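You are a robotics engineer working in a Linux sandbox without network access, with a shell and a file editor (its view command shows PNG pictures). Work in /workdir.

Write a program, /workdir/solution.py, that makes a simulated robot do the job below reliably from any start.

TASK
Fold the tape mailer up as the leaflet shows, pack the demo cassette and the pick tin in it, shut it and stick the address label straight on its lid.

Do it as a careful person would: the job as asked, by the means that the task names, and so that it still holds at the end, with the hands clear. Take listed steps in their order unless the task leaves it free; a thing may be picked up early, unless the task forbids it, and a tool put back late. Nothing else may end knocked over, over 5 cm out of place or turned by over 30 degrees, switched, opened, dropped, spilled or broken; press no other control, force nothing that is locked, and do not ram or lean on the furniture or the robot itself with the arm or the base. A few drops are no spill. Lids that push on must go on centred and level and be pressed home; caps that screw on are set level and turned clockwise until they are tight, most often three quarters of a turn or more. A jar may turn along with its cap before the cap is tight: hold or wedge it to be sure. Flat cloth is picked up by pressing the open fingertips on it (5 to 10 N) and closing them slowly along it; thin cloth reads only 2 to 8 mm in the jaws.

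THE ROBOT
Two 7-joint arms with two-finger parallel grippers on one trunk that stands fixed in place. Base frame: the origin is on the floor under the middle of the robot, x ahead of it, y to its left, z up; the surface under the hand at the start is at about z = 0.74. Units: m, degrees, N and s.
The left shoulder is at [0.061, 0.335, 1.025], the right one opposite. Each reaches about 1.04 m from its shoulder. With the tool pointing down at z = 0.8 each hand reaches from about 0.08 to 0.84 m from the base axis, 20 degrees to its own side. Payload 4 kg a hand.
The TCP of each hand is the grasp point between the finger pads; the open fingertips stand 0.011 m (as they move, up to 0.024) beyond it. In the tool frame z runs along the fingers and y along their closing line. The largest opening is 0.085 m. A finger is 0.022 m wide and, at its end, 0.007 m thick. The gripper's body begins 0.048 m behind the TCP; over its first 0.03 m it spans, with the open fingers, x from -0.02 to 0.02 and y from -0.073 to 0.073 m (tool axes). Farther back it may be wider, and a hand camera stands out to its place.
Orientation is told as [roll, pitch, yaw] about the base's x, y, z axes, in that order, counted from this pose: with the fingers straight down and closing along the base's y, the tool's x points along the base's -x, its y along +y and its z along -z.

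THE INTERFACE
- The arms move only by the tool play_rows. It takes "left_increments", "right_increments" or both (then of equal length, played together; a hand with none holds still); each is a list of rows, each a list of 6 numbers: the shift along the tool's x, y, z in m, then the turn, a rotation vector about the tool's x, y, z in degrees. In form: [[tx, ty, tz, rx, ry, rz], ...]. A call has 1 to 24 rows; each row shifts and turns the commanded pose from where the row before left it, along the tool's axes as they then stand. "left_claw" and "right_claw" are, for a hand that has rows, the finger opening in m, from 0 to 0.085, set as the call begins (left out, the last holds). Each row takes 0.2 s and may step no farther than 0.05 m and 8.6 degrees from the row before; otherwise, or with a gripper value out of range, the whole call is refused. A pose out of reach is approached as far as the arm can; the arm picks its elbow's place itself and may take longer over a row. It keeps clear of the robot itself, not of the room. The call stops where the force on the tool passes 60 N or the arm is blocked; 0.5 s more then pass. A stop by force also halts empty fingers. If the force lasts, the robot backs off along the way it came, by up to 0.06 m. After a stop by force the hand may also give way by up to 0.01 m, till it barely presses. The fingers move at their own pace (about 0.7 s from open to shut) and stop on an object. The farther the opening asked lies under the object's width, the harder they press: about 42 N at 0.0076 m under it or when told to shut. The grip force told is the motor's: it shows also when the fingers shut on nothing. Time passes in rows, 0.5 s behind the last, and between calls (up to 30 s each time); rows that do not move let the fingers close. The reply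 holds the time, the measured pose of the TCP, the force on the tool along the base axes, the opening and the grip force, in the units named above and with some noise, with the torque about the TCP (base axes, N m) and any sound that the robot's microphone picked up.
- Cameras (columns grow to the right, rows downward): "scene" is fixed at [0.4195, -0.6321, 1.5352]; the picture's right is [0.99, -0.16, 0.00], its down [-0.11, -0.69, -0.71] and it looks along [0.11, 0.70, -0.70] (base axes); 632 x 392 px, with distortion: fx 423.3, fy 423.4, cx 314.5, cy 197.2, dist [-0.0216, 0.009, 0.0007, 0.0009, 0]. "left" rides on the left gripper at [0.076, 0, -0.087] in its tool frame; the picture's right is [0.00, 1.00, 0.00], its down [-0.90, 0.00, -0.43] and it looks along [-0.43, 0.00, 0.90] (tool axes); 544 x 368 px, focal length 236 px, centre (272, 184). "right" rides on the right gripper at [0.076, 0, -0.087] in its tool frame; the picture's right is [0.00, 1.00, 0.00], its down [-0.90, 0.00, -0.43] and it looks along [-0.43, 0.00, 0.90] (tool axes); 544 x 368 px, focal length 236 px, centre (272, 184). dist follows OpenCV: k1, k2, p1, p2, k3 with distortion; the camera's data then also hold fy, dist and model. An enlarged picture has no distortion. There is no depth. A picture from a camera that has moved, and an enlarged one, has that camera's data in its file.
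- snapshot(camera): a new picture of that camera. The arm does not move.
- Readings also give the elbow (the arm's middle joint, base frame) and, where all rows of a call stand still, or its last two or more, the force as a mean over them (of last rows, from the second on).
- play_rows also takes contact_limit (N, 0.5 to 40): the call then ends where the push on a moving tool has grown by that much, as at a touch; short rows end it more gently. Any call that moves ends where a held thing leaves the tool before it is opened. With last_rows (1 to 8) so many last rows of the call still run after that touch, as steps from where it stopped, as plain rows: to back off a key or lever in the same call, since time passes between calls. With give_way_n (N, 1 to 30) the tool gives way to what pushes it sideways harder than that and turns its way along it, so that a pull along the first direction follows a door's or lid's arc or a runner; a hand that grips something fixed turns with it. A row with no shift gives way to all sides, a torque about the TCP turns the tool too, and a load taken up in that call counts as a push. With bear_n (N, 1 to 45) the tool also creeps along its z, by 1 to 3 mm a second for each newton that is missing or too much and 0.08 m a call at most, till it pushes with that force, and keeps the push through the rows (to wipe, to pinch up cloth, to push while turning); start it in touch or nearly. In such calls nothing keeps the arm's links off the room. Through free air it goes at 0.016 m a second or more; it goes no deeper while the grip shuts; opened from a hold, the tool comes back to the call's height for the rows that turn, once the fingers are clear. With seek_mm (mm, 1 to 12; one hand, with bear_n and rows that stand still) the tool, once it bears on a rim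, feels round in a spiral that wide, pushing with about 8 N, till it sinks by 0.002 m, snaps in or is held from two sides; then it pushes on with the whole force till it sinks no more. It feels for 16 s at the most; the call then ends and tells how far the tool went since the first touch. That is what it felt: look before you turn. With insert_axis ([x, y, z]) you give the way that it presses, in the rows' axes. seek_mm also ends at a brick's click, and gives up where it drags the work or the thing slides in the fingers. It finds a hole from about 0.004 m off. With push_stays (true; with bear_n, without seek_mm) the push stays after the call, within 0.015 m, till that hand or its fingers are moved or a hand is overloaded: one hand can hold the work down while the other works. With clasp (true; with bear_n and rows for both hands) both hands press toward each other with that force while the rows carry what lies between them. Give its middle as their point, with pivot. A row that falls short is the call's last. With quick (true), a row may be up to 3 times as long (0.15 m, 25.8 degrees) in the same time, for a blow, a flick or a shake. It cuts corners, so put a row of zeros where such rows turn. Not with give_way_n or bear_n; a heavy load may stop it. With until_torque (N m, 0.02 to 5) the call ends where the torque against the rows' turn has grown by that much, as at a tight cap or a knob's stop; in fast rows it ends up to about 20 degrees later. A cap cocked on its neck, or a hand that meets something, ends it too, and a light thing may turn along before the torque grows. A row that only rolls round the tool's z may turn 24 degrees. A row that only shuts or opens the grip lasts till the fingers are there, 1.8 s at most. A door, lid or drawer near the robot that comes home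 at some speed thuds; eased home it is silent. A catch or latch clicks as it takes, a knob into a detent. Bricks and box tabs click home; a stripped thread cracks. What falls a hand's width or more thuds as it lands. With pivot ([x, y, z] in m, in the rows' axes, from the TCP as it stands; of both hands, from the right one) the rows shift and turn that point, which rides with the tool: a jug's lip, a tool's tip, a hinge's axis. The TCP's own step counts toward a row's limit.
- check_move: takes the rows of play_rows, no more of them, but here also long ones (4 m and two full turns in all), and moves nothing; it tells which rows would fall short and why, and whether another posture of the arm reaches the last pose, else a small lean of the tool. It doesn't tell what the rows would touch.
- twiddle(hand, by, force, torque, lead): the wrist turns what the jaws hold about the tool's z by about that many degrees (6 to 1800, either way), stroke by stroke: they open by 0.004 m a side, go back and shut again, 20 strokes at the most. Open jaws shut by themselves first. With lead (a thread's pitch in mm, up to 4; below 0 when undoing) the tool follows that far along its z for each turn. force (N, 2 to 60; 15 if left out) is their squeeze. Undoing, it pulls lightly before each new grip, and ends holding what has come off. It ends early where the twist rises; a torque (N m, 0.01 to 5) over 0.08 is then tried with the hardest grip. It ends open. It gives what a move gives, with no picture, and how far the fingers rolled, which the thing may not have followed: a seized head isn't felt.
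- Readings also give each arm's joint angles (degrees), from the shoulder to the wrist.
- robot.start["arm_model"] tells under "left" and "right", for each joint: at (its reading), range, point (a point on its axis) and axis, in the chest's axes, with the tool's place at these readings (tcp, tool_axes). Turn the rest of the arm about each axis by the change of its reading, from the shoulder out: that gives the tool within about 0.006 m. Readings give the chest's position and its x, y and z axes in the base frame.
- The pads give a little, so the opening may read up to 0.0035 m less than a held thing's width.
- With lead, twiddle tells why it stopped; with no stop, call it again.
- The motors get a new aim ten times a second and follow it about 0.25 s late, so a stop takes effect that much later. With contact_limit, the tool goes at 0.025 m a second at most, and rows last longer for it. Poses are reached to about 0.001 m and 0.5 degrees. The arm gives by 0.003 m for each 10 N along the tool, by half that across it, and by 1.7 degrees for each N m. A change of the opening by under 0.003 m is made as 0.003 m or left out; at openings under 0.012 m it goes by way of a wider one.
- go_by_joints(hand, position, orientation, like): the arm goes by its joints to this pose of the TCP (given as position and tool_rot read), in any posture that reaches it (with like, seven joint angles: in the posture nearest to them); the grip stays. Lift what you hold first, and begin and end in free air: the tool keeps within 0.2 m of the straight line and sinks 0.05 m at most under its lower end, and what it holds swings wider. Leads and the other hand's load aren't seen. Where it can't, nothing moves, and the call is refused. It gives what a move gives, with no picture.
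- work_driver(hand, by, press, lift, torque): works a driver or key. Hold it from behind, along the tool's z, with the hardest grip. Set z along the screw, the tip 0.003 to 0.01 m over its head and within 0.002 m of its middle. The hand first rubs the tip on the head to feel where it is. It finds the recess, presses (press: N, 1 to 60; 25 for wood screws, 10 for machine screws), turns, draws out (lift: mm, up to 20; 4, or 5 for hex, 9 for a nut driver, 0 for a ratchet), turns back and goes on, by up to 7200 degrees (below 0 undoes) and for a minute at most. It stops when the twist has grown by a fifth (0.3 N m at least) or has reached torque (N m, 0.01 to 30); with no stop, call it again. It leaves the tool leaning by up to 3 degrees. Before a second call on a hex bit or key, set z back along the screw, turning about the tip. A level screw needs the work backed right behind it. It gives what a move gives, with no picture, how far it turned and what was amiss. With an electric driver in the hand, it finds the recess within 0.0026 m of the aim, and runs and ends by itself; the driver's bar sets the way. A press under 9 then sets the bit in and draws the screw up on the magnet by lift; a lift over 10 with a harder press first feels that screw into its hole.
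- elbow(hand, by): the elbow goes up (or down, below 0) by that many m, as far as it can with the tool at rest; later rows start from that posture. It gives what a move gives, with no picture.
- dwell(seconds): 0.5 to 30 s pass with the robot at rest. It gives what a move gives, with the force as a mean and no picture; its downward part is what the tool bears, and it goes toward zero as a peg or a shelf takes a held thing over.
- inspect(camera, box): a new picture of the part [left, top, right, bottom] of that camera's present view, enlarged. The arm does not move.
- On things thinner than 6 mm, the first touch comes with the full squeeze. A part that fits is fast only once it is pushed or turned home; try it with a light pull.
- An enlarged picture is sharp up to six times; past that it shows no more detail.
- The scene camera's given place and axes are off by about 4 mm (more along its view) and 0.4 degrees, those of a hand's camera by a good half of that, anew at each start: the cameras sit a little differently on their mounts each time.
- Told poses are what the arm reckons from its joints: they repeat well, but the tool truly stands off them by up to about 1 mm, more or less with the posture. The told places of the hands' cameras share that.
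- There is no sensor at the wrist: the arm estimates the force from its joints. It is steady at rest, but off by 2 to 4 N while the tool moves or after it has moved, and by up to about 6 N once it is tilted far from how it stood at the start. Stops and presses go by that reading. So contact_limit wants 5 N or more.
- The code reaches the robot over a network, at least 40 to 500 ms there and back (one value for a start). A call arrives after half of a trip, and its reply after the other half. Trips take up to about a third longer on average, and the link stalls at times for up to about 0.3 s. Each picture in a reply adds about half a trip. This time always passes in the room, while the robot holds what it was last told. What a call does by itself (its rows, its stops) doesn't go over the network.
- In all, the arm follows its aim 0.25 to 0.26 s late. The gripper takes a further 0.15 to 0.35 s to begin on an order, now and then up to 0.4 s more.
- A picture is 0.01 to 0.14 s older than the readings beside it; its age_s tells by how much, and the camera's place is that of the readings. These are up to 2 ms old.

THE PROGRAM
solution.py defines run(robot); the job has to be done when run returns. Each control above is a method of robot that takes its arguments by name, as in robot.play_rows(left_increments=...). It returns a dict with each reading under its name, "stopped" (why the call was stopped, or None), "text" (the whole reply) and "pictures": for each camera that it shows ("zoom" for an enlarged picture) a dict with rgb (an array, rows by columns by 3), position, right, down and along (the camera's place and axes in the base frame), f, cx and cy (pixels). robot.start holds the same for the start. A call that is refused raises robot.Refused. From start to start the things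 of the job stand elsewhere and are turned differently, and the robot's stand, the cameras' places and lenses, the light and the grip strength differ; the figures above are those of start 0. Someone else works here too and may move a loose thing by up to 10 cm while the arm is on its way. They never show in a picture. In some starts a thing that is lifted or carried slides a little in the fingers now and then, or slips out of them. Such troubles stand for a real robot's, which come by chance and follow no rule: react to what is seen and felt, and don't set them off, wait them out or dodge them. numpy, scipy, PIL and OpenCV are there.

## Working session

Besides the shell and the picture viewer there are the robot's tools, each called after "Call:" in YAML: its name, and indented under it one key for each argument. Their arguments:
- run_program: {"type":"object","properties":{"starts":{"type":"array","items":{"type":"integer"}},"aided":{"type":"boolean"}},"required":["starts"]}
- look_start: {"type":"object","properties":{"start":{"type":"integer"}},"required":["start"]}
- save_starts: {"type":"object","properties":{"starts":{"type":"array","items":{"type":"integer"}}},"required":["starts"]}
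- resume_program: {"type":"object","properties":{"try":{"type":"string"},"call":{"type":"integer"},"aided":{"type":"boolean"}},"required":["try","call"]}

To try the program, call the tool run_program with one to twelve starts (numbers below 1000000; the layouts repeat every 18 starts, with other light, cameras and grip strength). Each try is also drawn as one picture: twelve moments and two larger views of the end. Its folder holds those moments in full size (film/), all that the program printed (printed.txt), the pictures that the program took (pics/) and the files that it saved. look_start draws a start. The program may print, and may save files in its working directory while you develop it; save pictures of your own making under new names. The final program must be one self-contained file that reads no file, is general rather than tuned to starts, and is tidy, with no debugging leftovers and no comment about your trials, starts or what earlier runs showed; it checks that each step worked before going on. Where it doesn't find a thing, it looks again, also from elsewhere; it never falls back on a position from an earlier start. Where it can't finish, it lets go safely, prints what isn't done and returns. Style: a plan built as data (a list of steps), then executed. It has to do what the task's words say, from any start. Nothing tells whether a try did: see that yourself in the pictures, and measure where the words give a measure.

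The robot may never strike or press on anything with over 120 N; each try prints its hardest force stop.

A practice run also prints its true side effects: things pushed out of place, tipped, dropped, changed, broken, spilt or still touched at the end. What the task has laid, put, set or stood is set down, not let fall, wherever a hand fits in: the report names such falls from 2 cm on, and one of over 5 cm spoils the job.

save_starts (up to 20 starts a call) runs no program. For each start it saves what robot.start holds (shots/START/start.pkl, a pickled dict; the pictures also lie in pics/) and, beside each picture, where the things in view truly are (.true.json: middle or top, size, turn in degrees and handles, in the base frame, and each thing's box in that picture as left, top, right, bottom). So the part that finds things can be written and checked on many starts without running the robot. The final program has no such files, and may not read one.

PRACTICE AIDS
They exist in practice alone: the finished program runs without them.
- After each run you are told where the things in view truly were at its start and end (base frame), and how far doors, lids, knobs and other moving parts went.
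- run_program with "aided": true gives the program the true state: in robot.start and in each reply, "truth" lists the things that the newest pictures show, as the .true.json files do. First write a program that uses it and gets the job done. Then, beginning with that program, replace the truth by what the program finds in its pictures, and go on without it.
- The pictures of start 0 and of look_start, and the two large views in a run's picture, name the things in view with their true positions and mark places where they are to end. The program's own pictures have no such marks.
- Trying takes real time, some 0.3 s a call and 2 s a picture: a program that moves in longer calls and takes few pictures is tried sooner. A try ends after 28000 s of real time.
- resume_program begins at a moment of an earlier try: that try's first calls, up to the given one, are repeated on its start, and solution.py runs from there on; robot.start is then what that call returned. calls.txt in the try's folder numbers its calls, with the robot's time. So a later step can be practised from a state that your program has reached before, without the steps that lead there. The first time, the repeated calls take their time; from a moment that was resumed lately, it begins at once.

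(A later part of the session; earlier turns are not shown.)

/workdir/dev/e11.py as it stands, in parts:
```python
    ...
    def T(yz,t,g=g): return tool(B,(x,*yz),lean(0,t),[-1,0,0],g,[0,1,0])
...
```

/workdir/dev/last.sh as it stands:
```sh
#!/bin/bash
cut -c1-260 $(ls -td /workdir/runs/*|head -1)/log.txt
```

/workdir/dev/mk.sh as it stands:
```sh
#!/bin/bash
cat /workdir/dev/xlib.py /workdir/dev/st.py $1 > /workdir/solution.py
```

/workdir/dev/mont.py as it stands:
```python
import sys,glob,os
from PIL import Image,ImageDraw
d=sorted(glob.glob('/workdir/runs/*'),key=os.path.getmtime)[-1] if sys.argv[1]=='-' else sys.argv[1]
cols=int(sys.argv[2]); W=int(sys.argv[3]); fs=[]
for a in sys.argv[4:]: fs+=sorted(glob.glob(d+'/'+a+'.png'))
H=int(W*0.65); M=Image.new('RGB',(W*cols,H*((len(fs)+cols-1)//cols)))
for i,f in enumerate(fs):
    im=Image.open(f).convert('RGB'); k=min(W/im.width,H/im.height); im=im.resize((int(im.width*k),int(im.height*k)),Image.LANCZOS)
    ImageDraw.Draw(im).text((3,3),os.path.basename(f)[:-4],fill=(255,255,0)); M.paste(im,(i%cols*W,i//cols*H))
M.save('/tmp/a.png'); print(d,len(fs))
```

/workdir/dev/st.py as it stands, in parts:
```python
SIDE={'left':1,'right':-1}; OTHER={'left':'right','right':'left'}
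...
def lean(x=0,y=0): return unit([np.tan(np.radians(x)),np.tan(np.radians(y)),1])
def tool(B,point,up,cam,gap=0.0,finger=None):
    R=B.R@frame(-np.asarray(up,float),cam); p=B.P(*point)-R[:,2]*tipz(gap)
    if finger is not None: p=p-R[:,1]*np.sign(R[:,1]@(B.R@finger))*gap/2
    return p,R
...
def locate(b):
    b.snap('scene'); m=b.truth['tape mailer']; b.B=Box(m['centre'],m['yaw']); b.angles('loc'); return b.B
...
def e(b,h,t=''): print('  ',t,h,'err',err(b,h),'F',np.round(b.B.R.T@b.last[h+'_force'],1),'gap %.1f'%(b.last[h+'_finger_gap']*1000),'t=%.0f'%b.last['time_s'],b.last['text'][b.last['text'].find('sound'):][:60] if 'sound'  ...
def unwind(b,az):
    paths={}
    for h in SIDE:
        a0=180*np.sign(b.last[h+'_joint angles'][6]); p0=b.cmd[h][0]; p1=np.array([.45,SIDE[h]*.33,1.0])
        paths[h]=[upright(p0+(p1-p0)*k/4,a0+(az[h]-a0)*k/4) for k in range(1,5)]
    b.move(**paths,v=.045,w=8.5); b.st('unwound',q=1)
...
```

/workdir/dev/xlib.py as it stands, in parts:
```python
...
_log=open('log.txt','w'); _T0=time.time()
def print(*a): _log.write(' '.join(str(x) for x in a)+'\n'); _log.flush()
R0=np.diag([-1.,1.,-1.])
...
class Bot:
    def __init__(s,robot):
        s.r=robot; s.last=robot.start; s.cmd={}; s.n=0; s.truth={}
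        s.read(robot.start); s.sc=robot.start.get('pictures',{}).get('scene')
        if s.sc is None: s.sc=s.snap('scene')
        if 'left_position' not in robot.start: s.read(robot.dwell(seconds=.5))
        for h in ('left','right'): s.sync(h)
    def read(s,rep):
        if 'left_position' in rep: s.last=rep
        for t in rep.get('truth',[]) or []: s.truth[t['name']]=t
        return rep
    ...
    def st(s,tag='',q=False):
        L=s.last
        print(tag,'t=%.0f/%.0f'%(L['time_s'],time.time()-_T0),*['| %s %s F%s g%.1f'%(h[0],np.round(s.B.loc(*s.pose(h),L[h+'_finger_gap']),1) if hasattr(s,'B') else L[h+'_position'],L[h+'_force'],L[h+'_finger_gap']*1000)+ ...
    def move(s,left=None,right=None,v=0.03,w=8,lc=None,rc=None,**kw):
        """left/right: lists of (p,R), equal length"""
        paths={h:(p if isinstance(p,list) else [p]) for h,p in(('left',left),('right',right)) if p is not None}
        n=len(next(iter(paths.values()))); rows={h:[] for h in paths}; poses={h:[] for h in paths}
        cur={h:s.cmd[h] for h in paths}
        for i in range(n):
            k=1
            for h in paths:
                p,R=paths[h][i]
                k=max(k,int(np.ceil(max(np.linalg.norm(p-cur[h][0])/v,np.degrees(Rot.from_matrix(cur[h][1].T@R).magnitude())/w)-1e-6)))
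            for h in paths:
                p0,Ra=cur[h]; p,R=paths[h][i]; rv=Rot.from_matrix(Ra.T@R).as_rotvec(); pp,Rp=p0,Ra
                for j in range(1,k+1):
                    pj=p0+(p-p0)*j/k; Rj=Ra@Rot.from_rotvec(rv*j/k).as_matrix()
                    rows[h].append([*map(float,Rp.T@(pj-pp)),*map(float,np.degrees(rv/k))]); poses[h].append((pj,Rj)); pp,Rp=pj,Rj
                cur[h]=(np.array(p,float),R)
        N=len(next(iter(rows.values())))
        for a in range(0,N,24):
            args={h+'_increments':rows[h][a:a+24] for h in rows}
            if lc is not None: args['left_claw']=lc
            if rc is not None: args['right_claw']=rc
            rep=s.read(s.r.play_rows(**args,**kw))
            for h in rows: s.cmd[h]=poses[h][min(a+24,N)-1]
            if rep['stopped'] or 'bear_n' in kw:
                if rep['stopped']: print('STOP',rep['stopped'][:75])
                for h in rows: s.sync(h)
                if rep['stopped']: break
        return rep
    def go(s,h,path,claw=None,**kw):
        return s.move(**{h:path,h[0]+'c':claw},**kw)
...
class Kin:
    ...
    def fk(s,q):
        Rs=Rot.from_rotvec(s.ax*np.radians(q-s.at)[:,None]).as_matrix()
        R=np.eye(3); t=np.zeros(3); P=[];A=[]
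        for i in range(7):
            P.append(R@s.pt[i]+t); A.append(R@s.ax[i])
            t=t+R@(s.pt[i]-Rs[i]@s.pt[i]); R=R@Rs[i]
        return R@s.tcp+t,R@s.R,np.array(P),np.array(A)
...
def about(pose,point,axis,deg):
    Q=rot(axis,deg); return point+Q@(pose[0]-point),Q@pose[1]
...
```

Call:
run_program:
  starts: [9]
  aided: true

```text
start 9: the program ran to its end; ended at 32 s after 23 calls; force stops 0; side effects: project table is still touched; picture: runs/015_start9/film.png
truly, at the start (base frame, m): tape mailer middle [0.494, 0.085, 0.741], turned 153.0 degrees; demo cassette middle [0.575, 0.369, 0.786], turned 9.0 degrees; tape mailer inside top [0.492, 0.082, 0.743], turned 153.0 degrees; pick tin middle [0.587, 0.3, 0.76], turned 9.0 degrees; address label middle [0.46, -0.27, 0.816], turned -75.0 degrees; order board middle [0.58, 0.339, 0.751], turned 9.0 degrees; tape mailer right front ear middle [0.438, 0.198, 0.741], turned to -0.0 degrees (shut 90.0, open 0.0); tape mailer front wall middle [0.529, 0.153, 0.741], turned to 0.0 degrees (shut 90.0, open 0.0); tape mailer lid middle [0.426, -0.05, 0.741], turned to -0.0 degrees (shut 90.0, open 0.0); tape mailer left lid wing middle [0.507, -0.091, 0.741], turned to 0.0 degrees (shut 90.0, open 0.0); tape mailer tuck flap middle [0.393, -0.113, 0.741], turned to -0.0 degrees (shut 90.0, open 0.0); tape mailer left front ear middle [0.618, 0.107, 0.741], turned to -0.0 degrees (shut 90.0, open 0.0); label feeder middle [0.513, -0.256, 0.777], turned -75.0 degrees; tape mailer back wall middle [0.46, 0.017, 0.741], turned to -0.0 degrees (shut 90.0, open 0.0); tape mailer right outer wall middle [0.395, 0.136, 0.741], turned to -0.0 degrees (shut 90.0, open 0.0); tape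 mailer left back ear middle [0.55, -0.027, 0.741], turned to 0.0 degrees (shut 90.0, open 0.0)
truly, at the end (base frame, m): tape mailer middle [0.494, 0.085, 0.741], turned 153.0 degrees; demo cassette middle [0.575, 0.369, 0.786], turned 9.0 degrees; tape mailer inside top [0.492, 0.082, 0.743], turned 153.0 degrees; pick tin middle [0.587, 0.3, 0.76], turned 9.0 degrees; address label middle [0.46, -0.27, 0.816], turned -75.0 degrees; red synthesizer lead middle [0.696, 0.515, 0.75]; yellow synthesizer lead middle [0.697, 0.573, 0.75]; small lead board middle [0.72, 0.573, 0.744], turned -90.0 degrees; order board middle [0.58, 0.339, 0.751], turned 9.0 degrees; red mini jack plug middle [0.819, 0.5, 0.753], turned -90.0 degrees; red mini jack plug middle [0.819, 0.53, 0.753], turned -90.0 degrees; pink synthesizer lead middle [0.696, 0.631, 0.75]; yellow mini jack plug middle [0.819, 0.558, 0.753], turned -90.0 degrees; yellow mini jack plug middle [0.819, 0.588, 0.753], turned -90.0 degrees; pink mini jack plug middle [0.819, 0.616, 0.753], turned -90.0 degrees; label feeder middle [0.513, -0.256, 0.777], turned -75.0 degrees
truly, parts that move: tape mailer right front ear turns from 90 (shut) to 0 (open) degrees: -0 at the start, -0 to -0 on the way, -0 at the end; tape mailer front wall turns from 90 (shut) to 0 (open) degrees: 0 at the start, 0 to 0 on the way, 0 at the end; tape mailer lid turns from 90 (shut) to 0 (open) degrees: -0 at the start, -0 to -0 on the way, -0 at the end; tape mailer left lid wing turns from 90 (shut) to 0 (open) degrees: 0 at the start, 0 to 0 on the way, 0 at the end; tape mailer tuck flap turns from 90 (shut) to 0 (open) degrees: -0 at the start, -0 to -0 on the way, -0 at the end; tape mailer left front ear turns from 90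 (shut) to 0 (open) degrees: -0 at the start, -0 to -0 on the way, -0 at the end; tape mailer back wall turns from 90 (shut) to 0 (open) degrees: -0 at the start, -0 to -0 on the way, -0 at the end; tape mailer right outer wall turns from 90 (shut) to 0 (open) degrees: -0 at the start, -0 to -0 on the way, -0 at the end
```

```bash
cd /workdir/dev; ./last.sh; python3 mont.py - 3 520 '[a-e]' '?cam'
```

```text
loc {} [0.494, 0.085, 0.741] 153.0
unwound t=4/7 | l [  92.7 -216.4  244. ] F[-0.4, 0.4, -0.9] g85.3 q[-34, 73, -118, 88, 72, 117, 175] | r [-86.1 243.7 289.2] F[0.3, 0.3, -0.5] g85.3 q[18, 18, -5, 86, 1, 76, 76]
   press right err [ 87.1 505.8 179.1] F [-0.8  0.6 -0.3] gap 85.3 t=7 
   dragged right err [150.9 425.9 178.8] F [-0.9  0.8  0.1] gap 85.3 t=10 
 t=13/19 | l [  92.8 -216.9  244. ] F[1.3, -0.1, -1.1] g85.3 q[-34, 73, -118, 88, 72, 117, 175] | r [-148.6  408.5  278.8] F[0.5, -0.5, -0.5] g60.1 q[-10, 14, -5, 92, -4, 78, 42]
loc {} [0.494, 0.085, 0.741] 153.0
a {} [0.494, 0.085, 0.741] 153.0
 t=17/25 | l [  23.9 -426.6   11.3] F[0.1, -1.6, -1.1] g0.0 q[-27, 78, -71, 78, 100, 93, 128] | r [-90.9 365.6 190.1] F[0.5, -1.4, 0.6] g60.3 q[-6, 18, -18, 105, 6, 64, 84]
    left err [  -0.3 -380.7    8.1] F [ 5.8  5.8 18.1] gap 0.0 t=18 
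    right err [-82.3 138.7 179.3] F [-1.7  0.3  0.2] gap 60.3 t=18 
   in right err [-71.1 158.8 179.3] F [-2.  -0.1 -1.3] gap 60.3 t=20 
   lift right err [-54.6 192.  179.2] F [-1.2  0.4 -0.6] gap 60.3 t=23 
b {} [0.494, 0.085, 0.741] 153.0
   curl right err [-24.2 251.4 179.7] F [-2.1  0.   0.1] gap 60.3 t=26 
c {} [0.494, 0.085, 0.741] 153.0
   curl right err [-14.3 270.1 178.6] F [-1.6  0.7 -1. ] gap 60.3 t=28 
d {} [0.494, 0.085, 0.741] 153.0
   free right err [-70.4 160.9 179.5] F [-0.8  0.4 -0.1] gap 60.3 t=30 
e {} [0.494, 0.085, 0.741] 153.0
/workdir/runs/015_start9 7
```

View /tmp/a.png

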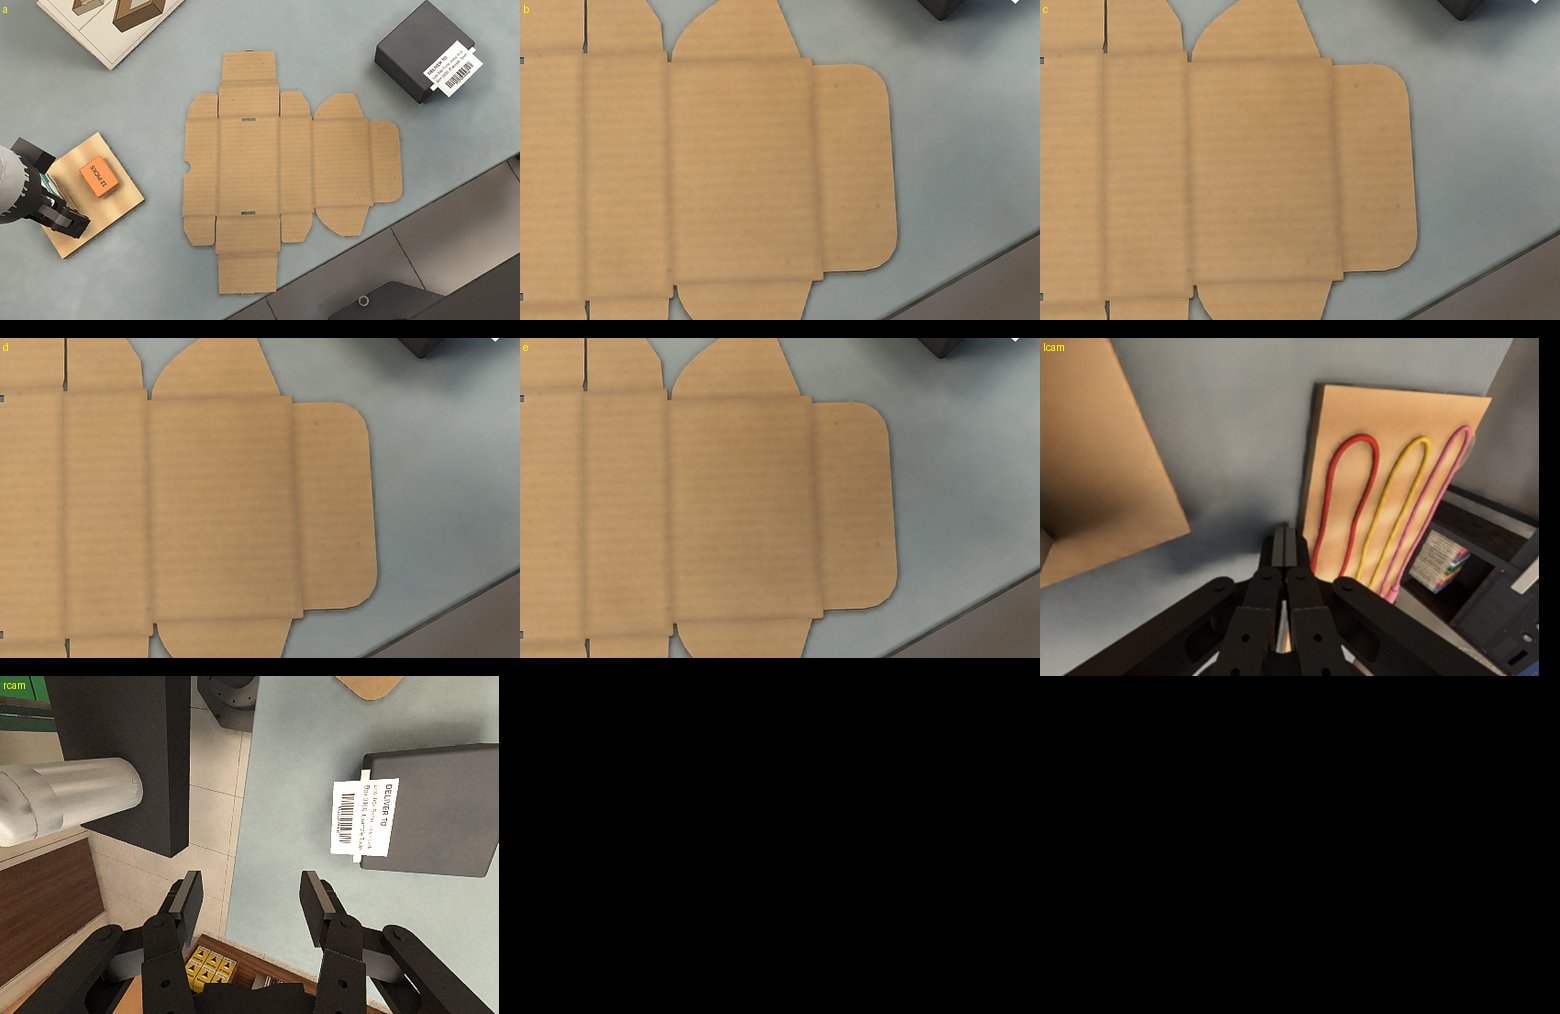

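```bash
cd /workdir/dev; head -5 ../runs/015_start9/calls.txt; cat > /tmp/t.py <<'E'
import pickle,os
os.chdir('/tmp')
exec(open('/workdir/dev/xlib.py').read().replace("def print(","def _p("))
for i in range(18):
    s=pickle.load(open(f'/workdir/shots/{i}/start.pkl','rb'))
    print(i,[(np.round(s[h+'_position'],2).tolist(),[round(a) for a in s[h+'_joint angles']]) for h in('left','right')])
K=Kin(s['arm_model']['right']); q=np.array(s['right_joint angles']); 
for d in(0,10):
    p,R,_,_=K.fk(q+[0,0,0,0,0,0,d]); print(np.degrees(np.arctan2(R[1,0],R[0,0])))
print(K.rng)
E
python3 /tmp/t.py
```

```text
1 0.1 s snapshot
2 3.1 s play_rows
3 4.0 s play_rows
4 6.3 s play_rows
5 7.2 s play_rows
0 [([0.57, 0.49, 0.98], [6, 37, 45, 75, -26, 78, -143]), ([0.46, -0.02, 0.98], [34, 30, -6, 79, 3, 71, 139])]
1 [([0.49, 0.24, 1.07], [-3, 19, -21, 81, 7, 81, 162]), ([0.49, -0.24, 0.98], [-28, 34, -64, 92, 32, 74, 139])]
2 [([0.45, 0.5, 1.05], [7, 19, 43, 88, -13, 78, -142]), ([0.38, 0.01, 1.04], [46, 22, 0, 80, 0, 78, 134])]
3 [([0.43, 0.17, 1.06], [-2, 15, -32, 89, 8, 78, 148]), ([0.51, -0.18, 1.03], [-10, 31, -47, 78, 22, 80, 144])]
4 [([0.5, 0.22, 1.06], [-14, 25, -45, 79, 18, 83, 150]), ([0.48, -0.26, 1.07], [-34, 32, -74, 82, 31, 89, 142])]
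5 [([0.46, 0.42, 1.05], [25, 18, 52, 89, -15, 79, -151]), ([0.38, 0.01, 1.09], [49, 21, 2, 73, -1, 86, 134])]
6 [([0.47, 0.27, 1.02], [-35, 30, -67, 91, 28, 78, 145]), ([0.53, -0.12, 1.0], [2, 35, -39, 74, 22, 79, 140])]
7 [([0.49, 0.45, 1.08], [6, 20, 34, 78, -11, 84, -153]), ([0.38, -0.02, 1.04], [42, 19, -4, 85, 1, 76, 135])]
8 [([0.39, 0.67, 1.02], [-45, 24, 2, 81, -1, 75, -133]), ([0.43, -0.17, 1.07], [-10, 18, -46, 87, 13, 81, 144])]
9 [([0.54, 0.32, 0.99], [-31, 37, -57, 82, 31, 78, 153]), ([0.45, -0.09, 1.07], [18, 22, -21, 76, 8, 83, 141])]
10 [([0.46, 0.42, 1.09], [21, 15, 44, 86, -10, 84, -156]), ([0.38, -0.02, 0.99], [42, 21, -3, 90, 1, 68, 134])]
11 [([0.46, 0.28, 1.05], [-39, 28, -70, 88, 26, 82, 147]), ([0.45, -0.08, 1.08], [18, 23, -23, 74, 9, 85, 140])]
12 [([0.47, 0.27, 1.03], [-31, 26, -59, 89, 23, 78, 149]), ([0.51, -0.2, 1.02], [-14, 32, -52, 80, 25, 80, 142])]
13 [([0.53, 0.34, 1.01], [29, 27, 47, 85, -20, 77, -160]), ([0.5, -0.2, 1.02], [-16, 32, -54, 83, 26, 78, 142])]
14 [([0.47, 0.28, 1.08], [-35, 25, -65, 83, 23, 86, 150]), ([0.52, -0.15, 1.01], [-1, 32, -38, 76, 20, 79, 143])]
15 [([0.5, 0.22, 0.99], [-16, 30, -47, 88, 22, 72, 146]), ([0.52, -0.14, 1.0], [0, 34, -40, 76, 22, 78, 141])]
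16 [([0.5, 0.35, 1.03], [31, 23, 49, 89, -18, 76, -160]), ([0.38, -0.01, 1.08], [45, 19, 1, 77, 0, 84, 136])]
17 [([0.53, 0.35, 0.99], [-40, 41, -68, 84, 38, 80, 150]), ([0.44, -0.14, 1.08], [0, 20, -40, 81, 13, 84, 141])]
-179.953204423412
-169.9531873435104
[[-175.  175.]
 [-126.  126.]
 [-175.  175.]
 [   2.  145.]
 [-175.  175.]
 [-117.  117.]
 [-175.  175.]]
```

```bash
cd /workdir/dev; cat > e12.py <<'E'
def run(robot):
    b=Bot(robot); B=locate(b)
    pr=robot.play_rows
    class W:
        def __getattr__(s,n): return getattr(robot,n)
        def play_rows(s,**k):
            print({a:(np.round(v[:2],3).tolist(),len(v)) if 'incr' in a else v for a,v in k.items()})
            print('CHECK',robot.check_move(**k)['text'])
            r=pr(**k); print(r['text']); return r
    b.r=W()
    unwind(b,{'left':0,'right':-27})
E
./mk.sh e12.py
```

```text
(no output)
```

Call:
run_program:
  starts: [9]
  aided: true

```text
start 9: the program ran to its end; ended at 5 s after 5 calls; force stops 0; side effects: none; picture: runs/016_start9/film.png
truly, at the start (base frame, m): tape mailer middle [0.494, 0.085, 0.741], turned 153.0 degrees; demo cassette middle [0.575, 0.369, 0.786], turned 9.0 degrees; tape mailer inside top [0.492, 0.082, 0.743], turned 153.0 degrees; pick tin middle [0.587, 0.3, 0.76], turned 9.0 degrees; address label middle [0.46, -0.27, 0.816], turned -75.0 degrees; order board middle [0.58, 0.339, 0.751], turned 9.0 degrees; tape mailer right front ear middle [0.438, 0.198, 0.741], turned to -0.0 degrees (shut 90.0, open 0.0); tape mailer front wall middle [0.529, 0.153, 0.741], turned to 0.0 degrees (shut 90.0, open 0.0); tape mailer lid middle [0.426, -0.05, 0.741], turned to -0.0 degrees (shut 90.0, open 0.0); tape mailer left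 lid wing middle [0.507, -0.091, 0.741], turned to 0.0 degrees (shut 90.0, open 0.0); tape mailer tuck flap middle [0.393, -0.113, 0.741], turned to -0.0 degrees (shut 90.0, open 0.0); tape mailer left front ear middle [0.618, 0.107, 0.741], turned to -0.0 degrees (shut 90.0, open 0.0); label feeder middle [0.513, -0.256, 0.777], turned -75.0 degrees; tape mailer back wall middle [0.46, 0.017, 0.741], turned to -0.0 degrees (shut 90.0, open 0.0); tape mailer right outer wall middle [0.395, 0.136, 0.741], turned to -0.0 degrees (shut 90.0, open 0.0); tape mailer left back ear middle [0.55, -0.027, 0.741], turned to 0.0 degrees (shut 90.0, open 0.0)
truly, at the end (base frame, m): tape mailer middle [0.494, 0.085, 0.741], turned 153.0 degrees; demo cassette middle [0.575, 0.369, 0.786], turned 9.0 degrees; tape mailer inside top [0.492, 0.082, 0.743], turned 153.0 degrees; pick tin middle [0.587, 0.3, 0.76], turned 9.0 degrees; address label middle [0.46, -0.27, 0.816], turned -75.0 degrees; order board middle [0.58, 0.339, 0.751], turned 9.0 degrees; label feeder middle [0.513, -0.256, 0.777], turned -75.0 degrees; tape mailer right front ear middle [0.438, 0.198, 0.741], turned to -0.0 degrees (shut 90.0, open 0.0); tape mailer front wall middle [0.529, 0.153, 0.741], turned to 0.0 degrees (shut 90.0, open 0.0); tape mailer tuck flap middle [0.393, -0.113, 0.741], turned to -0.0 degrees (shut 90.0, open 0.0); tape mailer left lid wing middle [0.507, -0.091, 0.741], turned to 0.0 degrees (shut 90.0, open 0.0); tape mailer lid middle [0.426, -0.05, 0.741], turned to -0.0 degrees (shut 90.0, open 0.0); tape mailer right outer wall middle [0.395, 0.136, 0.741], turned to -0.0 degrees (shut 90.0, open 0.0); tape mailer right wall top middle [0.368, 0.15, 0.741], turned to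 -0.0 degrees (shut 90.0, open 0.0); tape mailer right inner wall middle [0.341, 0.163, 0.741], turned to -0.0 degrees (shut 90.0, open 0.0); tape mailer left back ear middle [0.55, -0.027, 0.741], turned to 0.0 degrees (shut 90.0, open 0.0)
truly, parts that move: tape mailer right front ear turns from 90 (shut) to 0 (open) degrees: -0 at the start, -0 to -0 on the way, -0 at the end; tape mailer front wall turns from 90 (shut) to 0 (open) degrees: 0 at the start, 0 to 0 on the way, 0 at the end; tape mailer lid turns from 90 (shut) to 0 (open) degrees: -0 at the start, -0 to -0 on the way, -0 at the end; tape mailer left lid wing turns from 90 (shut) to 0 (open) degrees: 0 at the start, 0 to 0 on the way, 0 at the end; tape mailer tuck flap turns from 90 (shut) to 0 (open) degrees: -0 at the start, -0 to -0 on the way, -0 at the end; tape mailer left front ear turns from 90 (shut) to 0 (open) degrees: -0 at the start, -0 to -0 on the way, -0 at the end; tape mailer back wall turns from 90 (shut) to 0 (open) degrees: -0 at the start, -0 to -0 on the way, -0 at the end; tape mailer right outer wall turns from 90 (shut) to 0 (open) degrees: -0 at the start, -0 to -0 on the way, -0 at the end
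```

```bash
cd /workdir/dev; cat $(ls -td /workdir/runs/*|head -1)/log.txt | cut -c1-700
```

```text
loc {} [0.494, 0.085, 0.741] 153.0
{'left_increments': ([[0.003, 0.0, -0.0, -0.006, -0.014, 6.429], [0.003, 0.0, -0.0, -0.006, -0.014, 6.429]], 24), 'right_increments': ([[0.0, -0.009, 0.002, 0.0, 0.0, 7.379], [-0.001, -0.009, 0.002, 0.0, 0.0, 7.379]], 24)}
CHECK left hand would fall short: row 10, 11, 12, 13, 14, 15, 16, 17, 18, 19, 20, 21, 22, 23, 24 (row 10: joint 6, 7 at its end (1 is at the shoulder); short by 0.003 m and 7.0 degrees; another posture of the arm reaches the last pose)
time_s: 3.2
left_position: [0.5103, 0.3214, 0.9945]
left_tool_rot: [0.0, -0.1, -57.5]
left_force: [-0.3, -0.9, -1.5]
left_wrist_torque: [0.24, -0.16, 0.05]
left_finger_gap: 0.0853
left_finger_force: 0.1
left_joint angles: [-34.1, 72.9, -118.1, 87.7, 72.0, 117.4, 175.3]
left_elbow: [0.383, 0.5669, 1.1539]
left hand out of reach, approached as far as the arm can: row 10 (row 10: joint 6, 7 at its end (1 is at the shoulder); short by 0.003 m and 7.0 degrees)
right_position: [0.452, -0.1733, 1.0422]
right_tool_rot: [0.1, -0.1, -73.9]
right_force: [-0.1, -0.6, -0.2]
right_wrist_torque: [0.0, -0.05, -0.08]
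right_finger_gap: 0.0853
right_finger_force: 0.0
right_joint angles: [17.3, 16.4, -5.9, 87.9, 1.8, 75.7, 82.6]
right_elbow: [0.1739, -0.3, 1.429]
left joints allow a turn about the tool's z of: [0.0, -360.0]
right joints allow a turn about the tool's z of: [320.0, -100.0]
chest position: [0.0, -0.0001, 1.0248]
chest axes: [[1.0, 0.0, 0.0], [0.0, 1.0, -0.0001], [0.0, 0.0001, 1.0]]
{'left_increments': ([[-0.003, -0.002, -0.0, 0.0, 0.0, 6.429], [-0.003, -0.001, -0.0, 0.0, 0.0, 6.429]], 4), 'right_increments': ([[-0.0, 0.009, 0.002, 0.0, 0.0, 7.393], [0.001, 0.009, 0.002, 0.0, 0.0, 7.393]], 4)}
CHECK left hand would fall short: row 1, 2, 3, 4 (row 1: joint 6, 7 at its end (1 is at the shoulder); short by 0.003 m and 6.0 degrees; another posture of the arm reaches the last pose)
time_s: 4.5
left_position: [0.5094, 0.3203, 0.9947]
left_tool_rot: [0.3, 0.0, -58.1]
left_force: [0.3, -0.8, -0.8]
left_wrist_torque: [0.33, -0.1, 0.04]
left_finger_gap: 0.0853
left_finger_force: 0.0
left_joint angles: [-34.0, 72.8, -118.0, 88.0, 72.0, 117.3, 175.5]
left_elbow: [0.3831, 0.5661, 1.155]
left hand out of reach, approached as far as the arm can: row 1 (row 1: joint 6, 7 at its end (1 is at the shoulder); short by 0.003 m and 6.0 degrees)
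right_position: [0.4598, -0.1709, 1.0399]
right_tool_rot: [0.1, 0.0, -81.1]
right_force: [0.4, -1.6, -0.2]
right_wrist_torque: [0.2, -0.12, -0.09]
right_finger_gap: 0.0853
right_finger_force: 0.1
right_joint angles: [18.1, 17.5, -4.7, 86.8, 1.4, 75.7, 75.9]
right_elbow: [0.1811, -0.296, 1.426]
left joints allow a turn about the tool's z of: [0.0, -360.0]
right joints allow a turn about the tool's z of: [310.0, -110.0]
chest position: [0.0, -0.0002, 1.0248]
chest axes: [[1.0, 0.0, 0.0], [0.0, 1.0, 0.0], [0.0, 0.0, 1.0]]
unwound t=4/7 | l [  93.1 -216.7  243.7] F[0.3, -0.8, -0.8] g85.3 q[-34, 73, -118, 88, 72, 117, 176] | r [-85.7 243.5 288.9] F[0.4, -1.6, -0.2] g85.3 q[18, 18, -5, 87, 1, 76, 76]
```

```bash
cd /workdir/dev
python3 - <<'E'
s=open('xlib.py').read()
s=s.replace("""            for h in rows: s.cmd[h]=poses[h][min(a+24,N)-1]
""","""            for h in rows: s.cmd[h]=poses[h][min(a+24,N)-1]
            for l in rep['text'].split('\\n'):
                if not l.startswith(('time_s','left_','right_','chest','left joints','right joints')): print('TEXT',l[:200])
            if 'out of reach' in rep['text']: s.st('SHORT',q=1); raise Exception('short')
""")
open('xlib.py','w').write(s)
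s=open('st.py').read()
s=s.replace("a0=180*np.sign","a0=-SIDE[h]*180*np.sign")
open('st.py','w').write(s)
E
./mk.sh e11.py
```

```text
(no output)
```

Call:
run_program:
  starts: [9]
  aided: true

```text
start 9: the program ran to its end; ended at 38 s after 23 calls; force stops 0; side effects: post box is still touched; picture: runs/017_start9/film.png
truly, at the start (base frame, m): tape mailer middle [0.494, 0.085, 0.741], turned 153.0 degrees; demo cassette middle [0.575, 0.369, 0.786], turned 9.0 degrees; tape mailer inside top [0.492, 0.082, 0.743], turned 153.0 degrees; pick tin middle [0.587, 0.3, 0.76], turned 9.0 degrees; address label middle [0.46, -0.27, 0.816], turned -75.0 degrees; order board middle [0.58, 0.339, 0.751], turned 9.0 degrees; tape mailer right front ear middle [0.438, 0.198, 0.741], turned to -0.0 degrees (shut 90.0, open 0.0); tape mailer front wall middle [0.529, 0.153, 0.741], turned to 0.0 degrees (shut 90.0, open 0.0); tape mailer lid middle [0.426, -0.05, 0.741], turned to -0.0 degrees (shut 90.0, open 0.0); tape mailer left lid wing middle [0.507, -0.091, 0.741], turned to 0.0 degrees (shut 90.0, open 0.0); tape mailer tuck flap middle [0.393, -0.113, 0.741], turned to -0.0 degrees (shut 90.0, open 0.0); tape mailer left front ear middle [0.618, 0.107, 0.741], turned to -0.0 degrees (shut 90.0, open 0.0); label feeder middle [0.513, -0.256, 0.777], turned -75.0 degrees; tape mailer back wall middle [0.46, 0.017, 0.741], turned to -0.0 degrees (shut 90.0, open 0.0); tape mailer right outer wall middle [0.395, 0.136, 0.741], turned to -0.0 degrees (shut 90.0, open 0.0); tape mailer left back ear middle [0.55, -0.027, 0.741], turned to 0.0 degrees (shut 90.0, open 0.0)
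truly, at the end (base frame, m): tape mailer middle [0.513, 0.094, 0.741], turned 149.0 degrees; demo cassette middle [0.575, 0.369, 0.786], turned 9.0 degrees; tape mailer inside top [0.511, 0.09, 0.743], turned 149.0 degrees; pick tin middle [0.587, 0.3, 0.76], turned 9.0 degrees; address label middle [0.46, -0.27, 0.816], turned -75.0 degrees; tape mailer tuck flap middle [0.396, -0.096, 0.742], turned to -0.4 degrees (shut 90.0, open 0.0); tape mailer front wall middle [0.552, 0.159, 0.742], turned to 0.6 degrees (shut 90.0, open 0.0); tape mailer right outer wall middle [0.418, 0.152, 0.742], turned to 0.9 degrees (shut 90.0, open 0.0); tape mailer lid middle [0.434, -0.035, 0.742], turned to -0.4 degrees (shut 90.0, open 0.0); tape mailer right front ear middle [0.466, 0.211, 0.742], turned to 0.5 degrees (shut 90.0, open 0.0); tape mailer back wall middle [0.473, 0.028, 0.742], turned to 0.4 degrees (shut 90.0, open 0.0); tape mailer right wall top middle [0.392, 0.168, 0.742], turned to 0.0 degrees (shut 90.0, open 0.0); tape mailer left lid wing middle [0.512, -0.084, 0.742], turned to 0.0 degrees (shut 90.0, open 0.0); tape mailer right back ear middle [0.387, 0.083, 0.742], turned to 0.0 degrees (shut 90.0, open 0.0); tape mailer left outer wall middle [0.607, 0.036, 0.742], turned to 0.5 degrees (shut 90.0, open 0.0); tape mailer left front ear middle [0.638, 0.105, 0.742], turned to 0.5 degrees (shut 90.0, open 0.0)
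truly, parts that move: tape mailer right front ear turns from 90 (shut) to 0 (open) degrees: -0 at the start, -0 to 0.5 on the way, 0.5 at the end; tape mailer front wall turns from 90 (shut) to 0 (open) degrees: 0 at the start, 0 to 0.6 on the way, 0.6 at the end; tape mailer lid turns from 90 (shut) to 0 (open) degrees: -0 at the start, -0.4 to 7.5 on the way, -0.4 at the end; tape mailer left lid wing turns from 90 (shut) to 0 (open) degrees: 0 at the start, 0 to 0 on the way, 0 at the end; tape mailer tuck flap turns from 90 (shut) to 0 (open) degrees: -0 at the start, -0.4 to 7.5 on the way, -0.4 at the end; tape mailer left front ear turns from 90 (shut) to 0 (open) degrees: -0 at the start, -0 to 0.5 on the way, 0.5 at the end; tape mailer back wall turns from 90 (shut) to 0 (open) degrees: -0 at the start, -0 to 1.8 on the way, 0.4 at the end; tape mailer right outer wall turns from 90 (shut) to 0 (open) degrees: -0 at the start, -0 to 0.9 on the way, 0.9 at the end
```

```bash
cd /workdir/dev; ./last.sh; python3 mont.py - 3 520 '[a-e]' '?cam'
```

```text
loc {} [0.494, 0.085, 0.741] 153.0
unwound t=7/9 | l [ 151.1 -198.6  248.1] F[-0.8, -0.7, -0.1] g85.3 q[-13, 15, -17, 99, 5, 67, -5] | r [-149.4  390.5  250. ] F[0.3, -1.3, 0.1] g85.3 q[14, 14, 19, 100, -5, 67, -22]
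   press right err [-0.  -1.   7.3] F [0.1 3.3 9. ] gap 85.5 t=12 
   dragged right err [ 1.9 -3.1  7.2] F [3.5 1.1 8.5] gap 85.5 t=15 
 t=19/25 | l [ 151.  -198.4  248.3] F[0.6, -1.4, -0.8] g85.3 q[-13, 15, -17, 99, 5, 67, -5] | r [ 57.  247.8 100.8] F[0.1, -0.5, -1.0] g60.3 q[71, 22, 37, 126, -17, 33, -113]
loc {} [0.501, 0.08, 0.742] 149.0
a {} [0.501, 0.08, 0.742] 149.0
 t=22/33 | l [  9.6 -29.4  14.5] F[-0.6, 0.9, -0.3] g0.0 q[-10, 47, -36, 126, -28, -15, -38] | r [-10.5 225.7  12.3] F[0.1, -0.8, -1.3] g60.3 q[32, 35, 4, 122, -16, 19, -45]
    left err [0.2 0.7 9.1] F [ 6.3  1.2 19.4] gap 0.0 t=24 
    right err [-0.1 -0.8  1.6] F [-0.6 -0.   0.8] gap 60.3 t=24 
   in right err [-0.3  3.7  1. ] F [-1.8  7.9  2.4] gap 61.6 t=26 
   lift right err [-0.1  7.7 -0.7] F [-2.6 13.3  0.6] gap 62.9 t=29 
b {'lid': 7.5, 'tuck flap': 7.5, 'back wall': 1.8} [0.509, 0.089, 0.741] 149.0
   curl right err [ 0.5 -0.8  1.7] F [-1.8  1.5 -0.9] gap 60.3 t=31 
c {} [0.513, 0.094, 0.741] 149.0
   curl right err [-0.2 -0.7  1.1] F [-1.   1.  -0.6] gap 60.3 t=33 
d {} [0.513, 0.094, 0.741] 149.0
   free right err [-0.3 -0.6  1.4] F [-0.3  0.2 -0.4] gap 60.3 t=36 
e {} [0.513, 0.094, 0.741] 149.0
/workdir/runs/017_start9 7
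```

View /tmp/a.png

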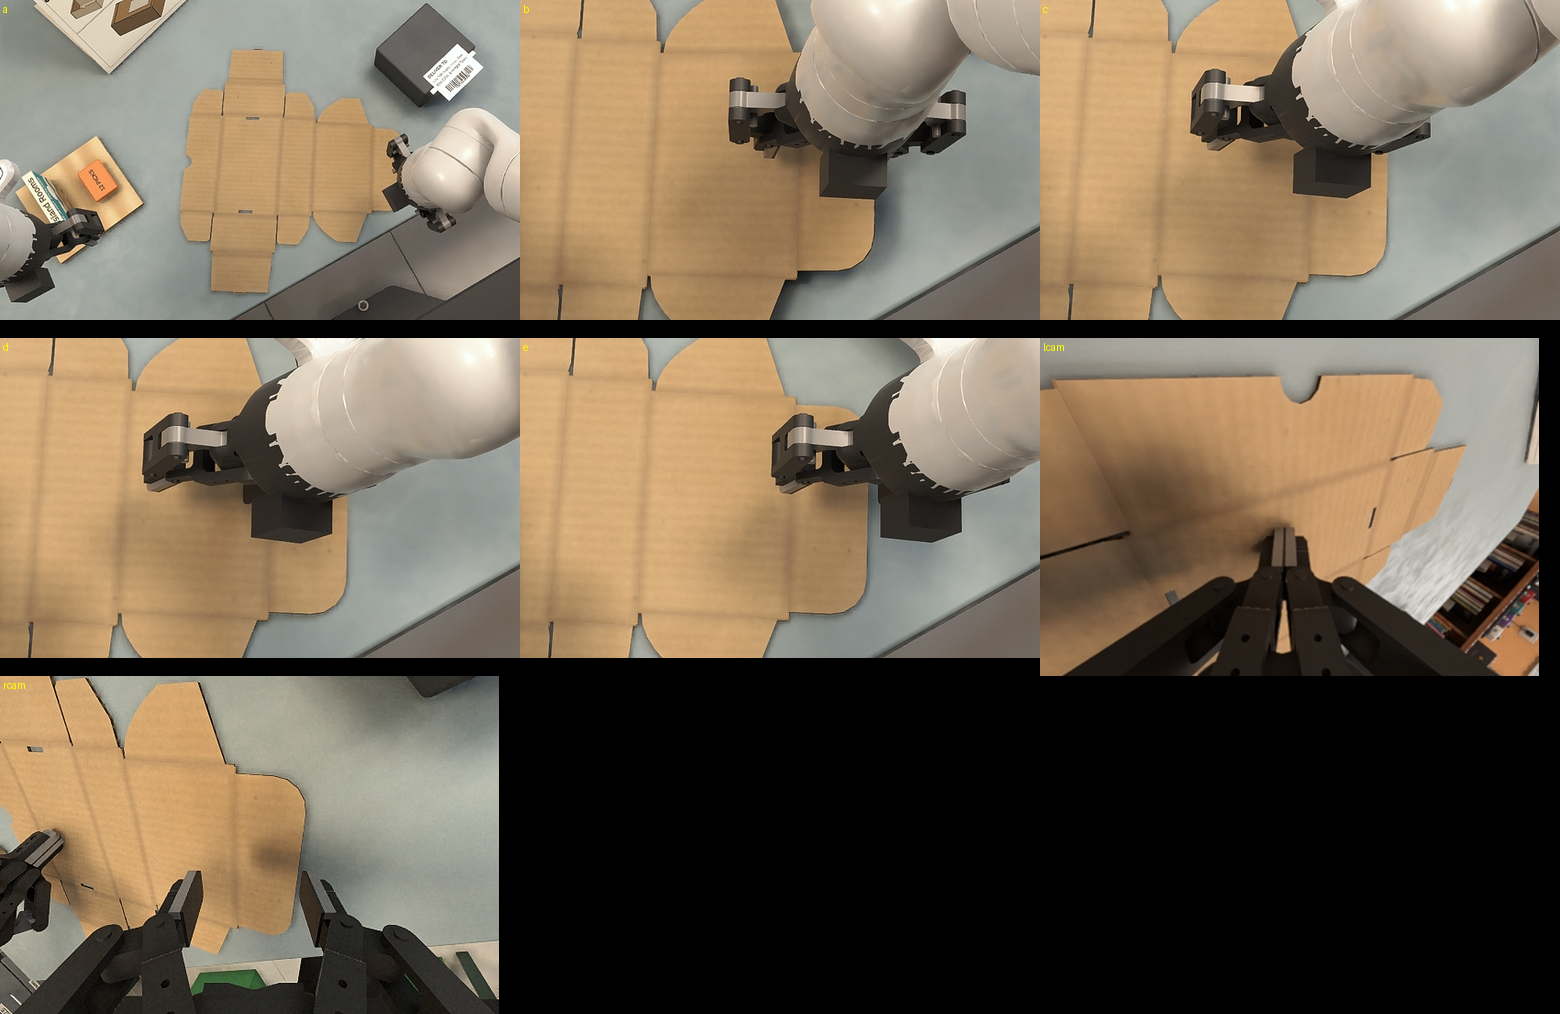

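```bash
cd /workdir/dev; cat > e13.py <<'E'
def run(robot):
    b=Bot(robot); B=locate(b); h='right'
    def test(name,up,g,depth,shift=None,turn=0,v=.005,at=(0,0)):
        B=b.B
        P=lambda z,d=(0,0): tool(B,(at[0]+d[0],at[1]+d[1],z),up,[0,-1,0],g)
        b.go(h,[P(25)],claw=g,v=.045); b.go(h,P(depth),v=.012); e(b,h,name)
        if shift: b.go(h,P(depth,shift),v=v)
        else: b.go(h,[about(P(depth),B.P(*at,0),[0,0,1],turn*k/6) for k in range(1,7)],w=3)
        e(b,h,'moved'); print('     torque',b.last['right_wrist_torque'])
        b.go(h,(b.cmd[h][0]+[0,0,.03],b.cmd[h][1])); N=locate(b)
        print('   => shift',np.round(B.R.T@(N.o-B.o)*1000,1),'turn',round(np.degrees(np.arctan2(*(B.R.T@N.R)[[1,0],0])),1))
    test('closed vertical',lean(),0,-9,(0,30))
    test('closed tilt x',lean(-30,0),0,-6,(0,-30))
    test('open vertical',lean(),.085,-12,(0,30))
    test('open vertical turn',lean(),.085,-12,turn=-25)
    test('open tilt y',lean(0,20),.085,-9,(0,-30))
    test('open tilt y turn',lean(0,20),.085,-9,turn=-25)
    test('table',lean(),0,-11,(0,-30),at=(-150,-130))
E
./mk.sh e13.py
```

```text
(no output)
```

Call:
resume_program:
  try: "runs/017_start9"
  call: 3
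  aided: true

```text
start 9: the program crashed; ended at 50 s after 33 calls; force stops 1, the hardest at 60 N; side effects: none; picture: runs/018_start9/film.png
truly, at the start (base frame, m): tape mailer middle [0.494, 0.085, 0.741], turned 153.0 degrees; demo cassette middle [0.575, 0.369, 0.786], turned 9.0 degrees; tape mailer inside top [0.492, 0.082, 0.743], turned 153.0 degrees; pick tin middle [0.587, 0.3, 0.76], turned 9.0 degrees; address label middle [0.46, -0.27, 0.816], turned -75.0 degrees; order board middle [0.58, 0.339, 0.751], turned 9.0 degrees; tape mailer right front ear middle [0.438, 0.198, 0.741], turned to -0.0 degrees (shut 90.0, open 0.0); tape mailer front wall middle [0.529, 0.153, 0.741], turned to 0.0 degrees (shut 90.0, open 0.0); tape mailer lid middle [0.426, -0.05, 0.741], turned to -0.0 degrees (shut 90.0, open 0.0); tape mailer left lid wing middle [0.507, -0.091, 0.741], turned to 0.0 degrees (shut 90.0, open 0.0); tape mailer tuck flap middle [0.393, -0.113, 0.741], turned to -0.0 degrees (shut 90.0, open 0.0); tape mailer left front ear middle [0.618, 0.107, 0.741], turned to -0.0 degrees (shut 90.0, open 0.0); label feeder middle [0.513, -0.256, 0.777], turned -75.0 degrees; tape mailer back wall middle [0.46, 0.017, 0.741], turned to -0.0 degrees (shut 90.0, open 0.0); tape mailer right outer wall middle [0.395, 0.136, 0.741], turned to -0.0 degrees (shut 90.0, open 0.0); tape mailer left back ear middle [0.55, -0.027, 0.741], turned to 0.0 degrees (shut 90.0, open 0.0)
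truly, at the end (base frame, m): tape mailer middle [0.482, 0.067, 0.742], turned 152.0 degrees; demo cassette middle [0.575, 0.369, 0.786], turned 9.0 degrees; tape mailer inside top [0.48, 0.064, 0.743], turned 152.0 degrees; pick tin middle [0.587, 0.3, 0.76], turned 9.0 degrees; address label middle [0.46, -0.27, 0.816], turned -75.0 degrees; tape mailer left front ear middle [0.607, 0.086, 0.742], turned to 0.5 degrees (shut 90.0, open 0.0); tape mailer left wall top middle [0.608, 0.001, 0.742], turned to -0.1 degrees (shut 90.0, open 0.0); tape mailer left outer wall middle [0.58, 0.015, 0.742], turned to 0.1 degrees (shut 90.0, open 0.0); tape mailer left inner wall middle [0.634, -0.013, 0.742], turned to -0.1 degrees (shut 90.0, open 0.0); tape mailer front wall middle [0.518, 0.135, 0.742], turned to 0.5 degrees (shut 90.0, open 0.0); tape mailer left back ear middle [0.537, -0.046, 0.742], turned to 0.5 degrees (shut 90.0, open 0.0); tape mailer back wall middle [0.446, -0.001, 0.742], turned to 0.0 degrees (shut 90.0, open 0.0); tape mailer right front ear middle [0.428, 0.181, 0.742], turned to 0.6 degrees (shut 90.0, open 0.0); order board middle [0.58, 0.339, 0.751], turned 9.0 degrees; mailer leaflet middle [0.915, 0.053, 0.873], turned -70.0 degrees; tape mailer left lid wing middle [0.493, -0.11, 0.742], turned to 0.1 degrees (shut 90.0, open 0.0)
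truly, parts that move: tape mailer right front ear turns from 90 (shut) to 0 (open) degrees: -0 at the start, -0 to 0.6 on the way, 0.6 at the end; tape mailer front wall turns from 90 (shut) to 0 (open) degrees: 0 at the start, 0 to 0.5 on the way, 0.5 at the end; tape mailer lid turns from 90 (shut) to 0 (open) degrees: -0 at the start, -0.1 to -0 on the way, -0.1 at the end; tape mailer left lid wing turns from 90 (shut) to 0 (open) degrees: 0 at the start, 0 to 0.1 on the way, 0.1 at the end; tape mailer tuck flap turns from 90 (shut) to 0 (open) degrees: -0 at the start, -0 to -0 on the way, -0 at the end; tape mailer left front ear turns from 90 (shut) to 0 (open) degrees: -0 at the start, -0 to 0.5 on the way, 0.5 at the end; tape mailer back wall turns from 90 (shut) to 0 (open) degrees: -0 at the start, -0 to 0.1 on the way, 0 at the end; tape mailer right outer wall turns from 90 (shut) to 0 (open) degrees: -0 at the start, -0 to 1 on the way, 0.4 at the end
Traceback (most recent call last):
  File "solution.py", line 166, in run
    test('table',lean(),0,-11,(0,-30),at=(-150,-130))
    ~~~~^^^^^^^^^^^^^^^^^^^^^^^^^^^^^^^^^^^^^^^^^^^^^
  File "solution.py", line 154, in test
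    b.go(h,[P(25)],claw=g,v=.045); b.go(h,P(depth),v=.012); e(b,h,name)
    ~~~~^^^^^^^^^^^^^^^^^^^^^^^^^
  File "solution.py", line 65, in go
    return s.move(**{h:path,h[0]+'c':claw},**kw)
           ~~~~~~^^^^^^^^^^^^^^^^^^^^^^^^^^^^^^^
  File "solution.py", line 58, in move
    if 'out of reach' in rep['text']: s.st('SHORT',q=1); raise Exception('short')
                                                         ^^^^^^^^^^^^^^^^^^^^^^^^
Exception: short
```

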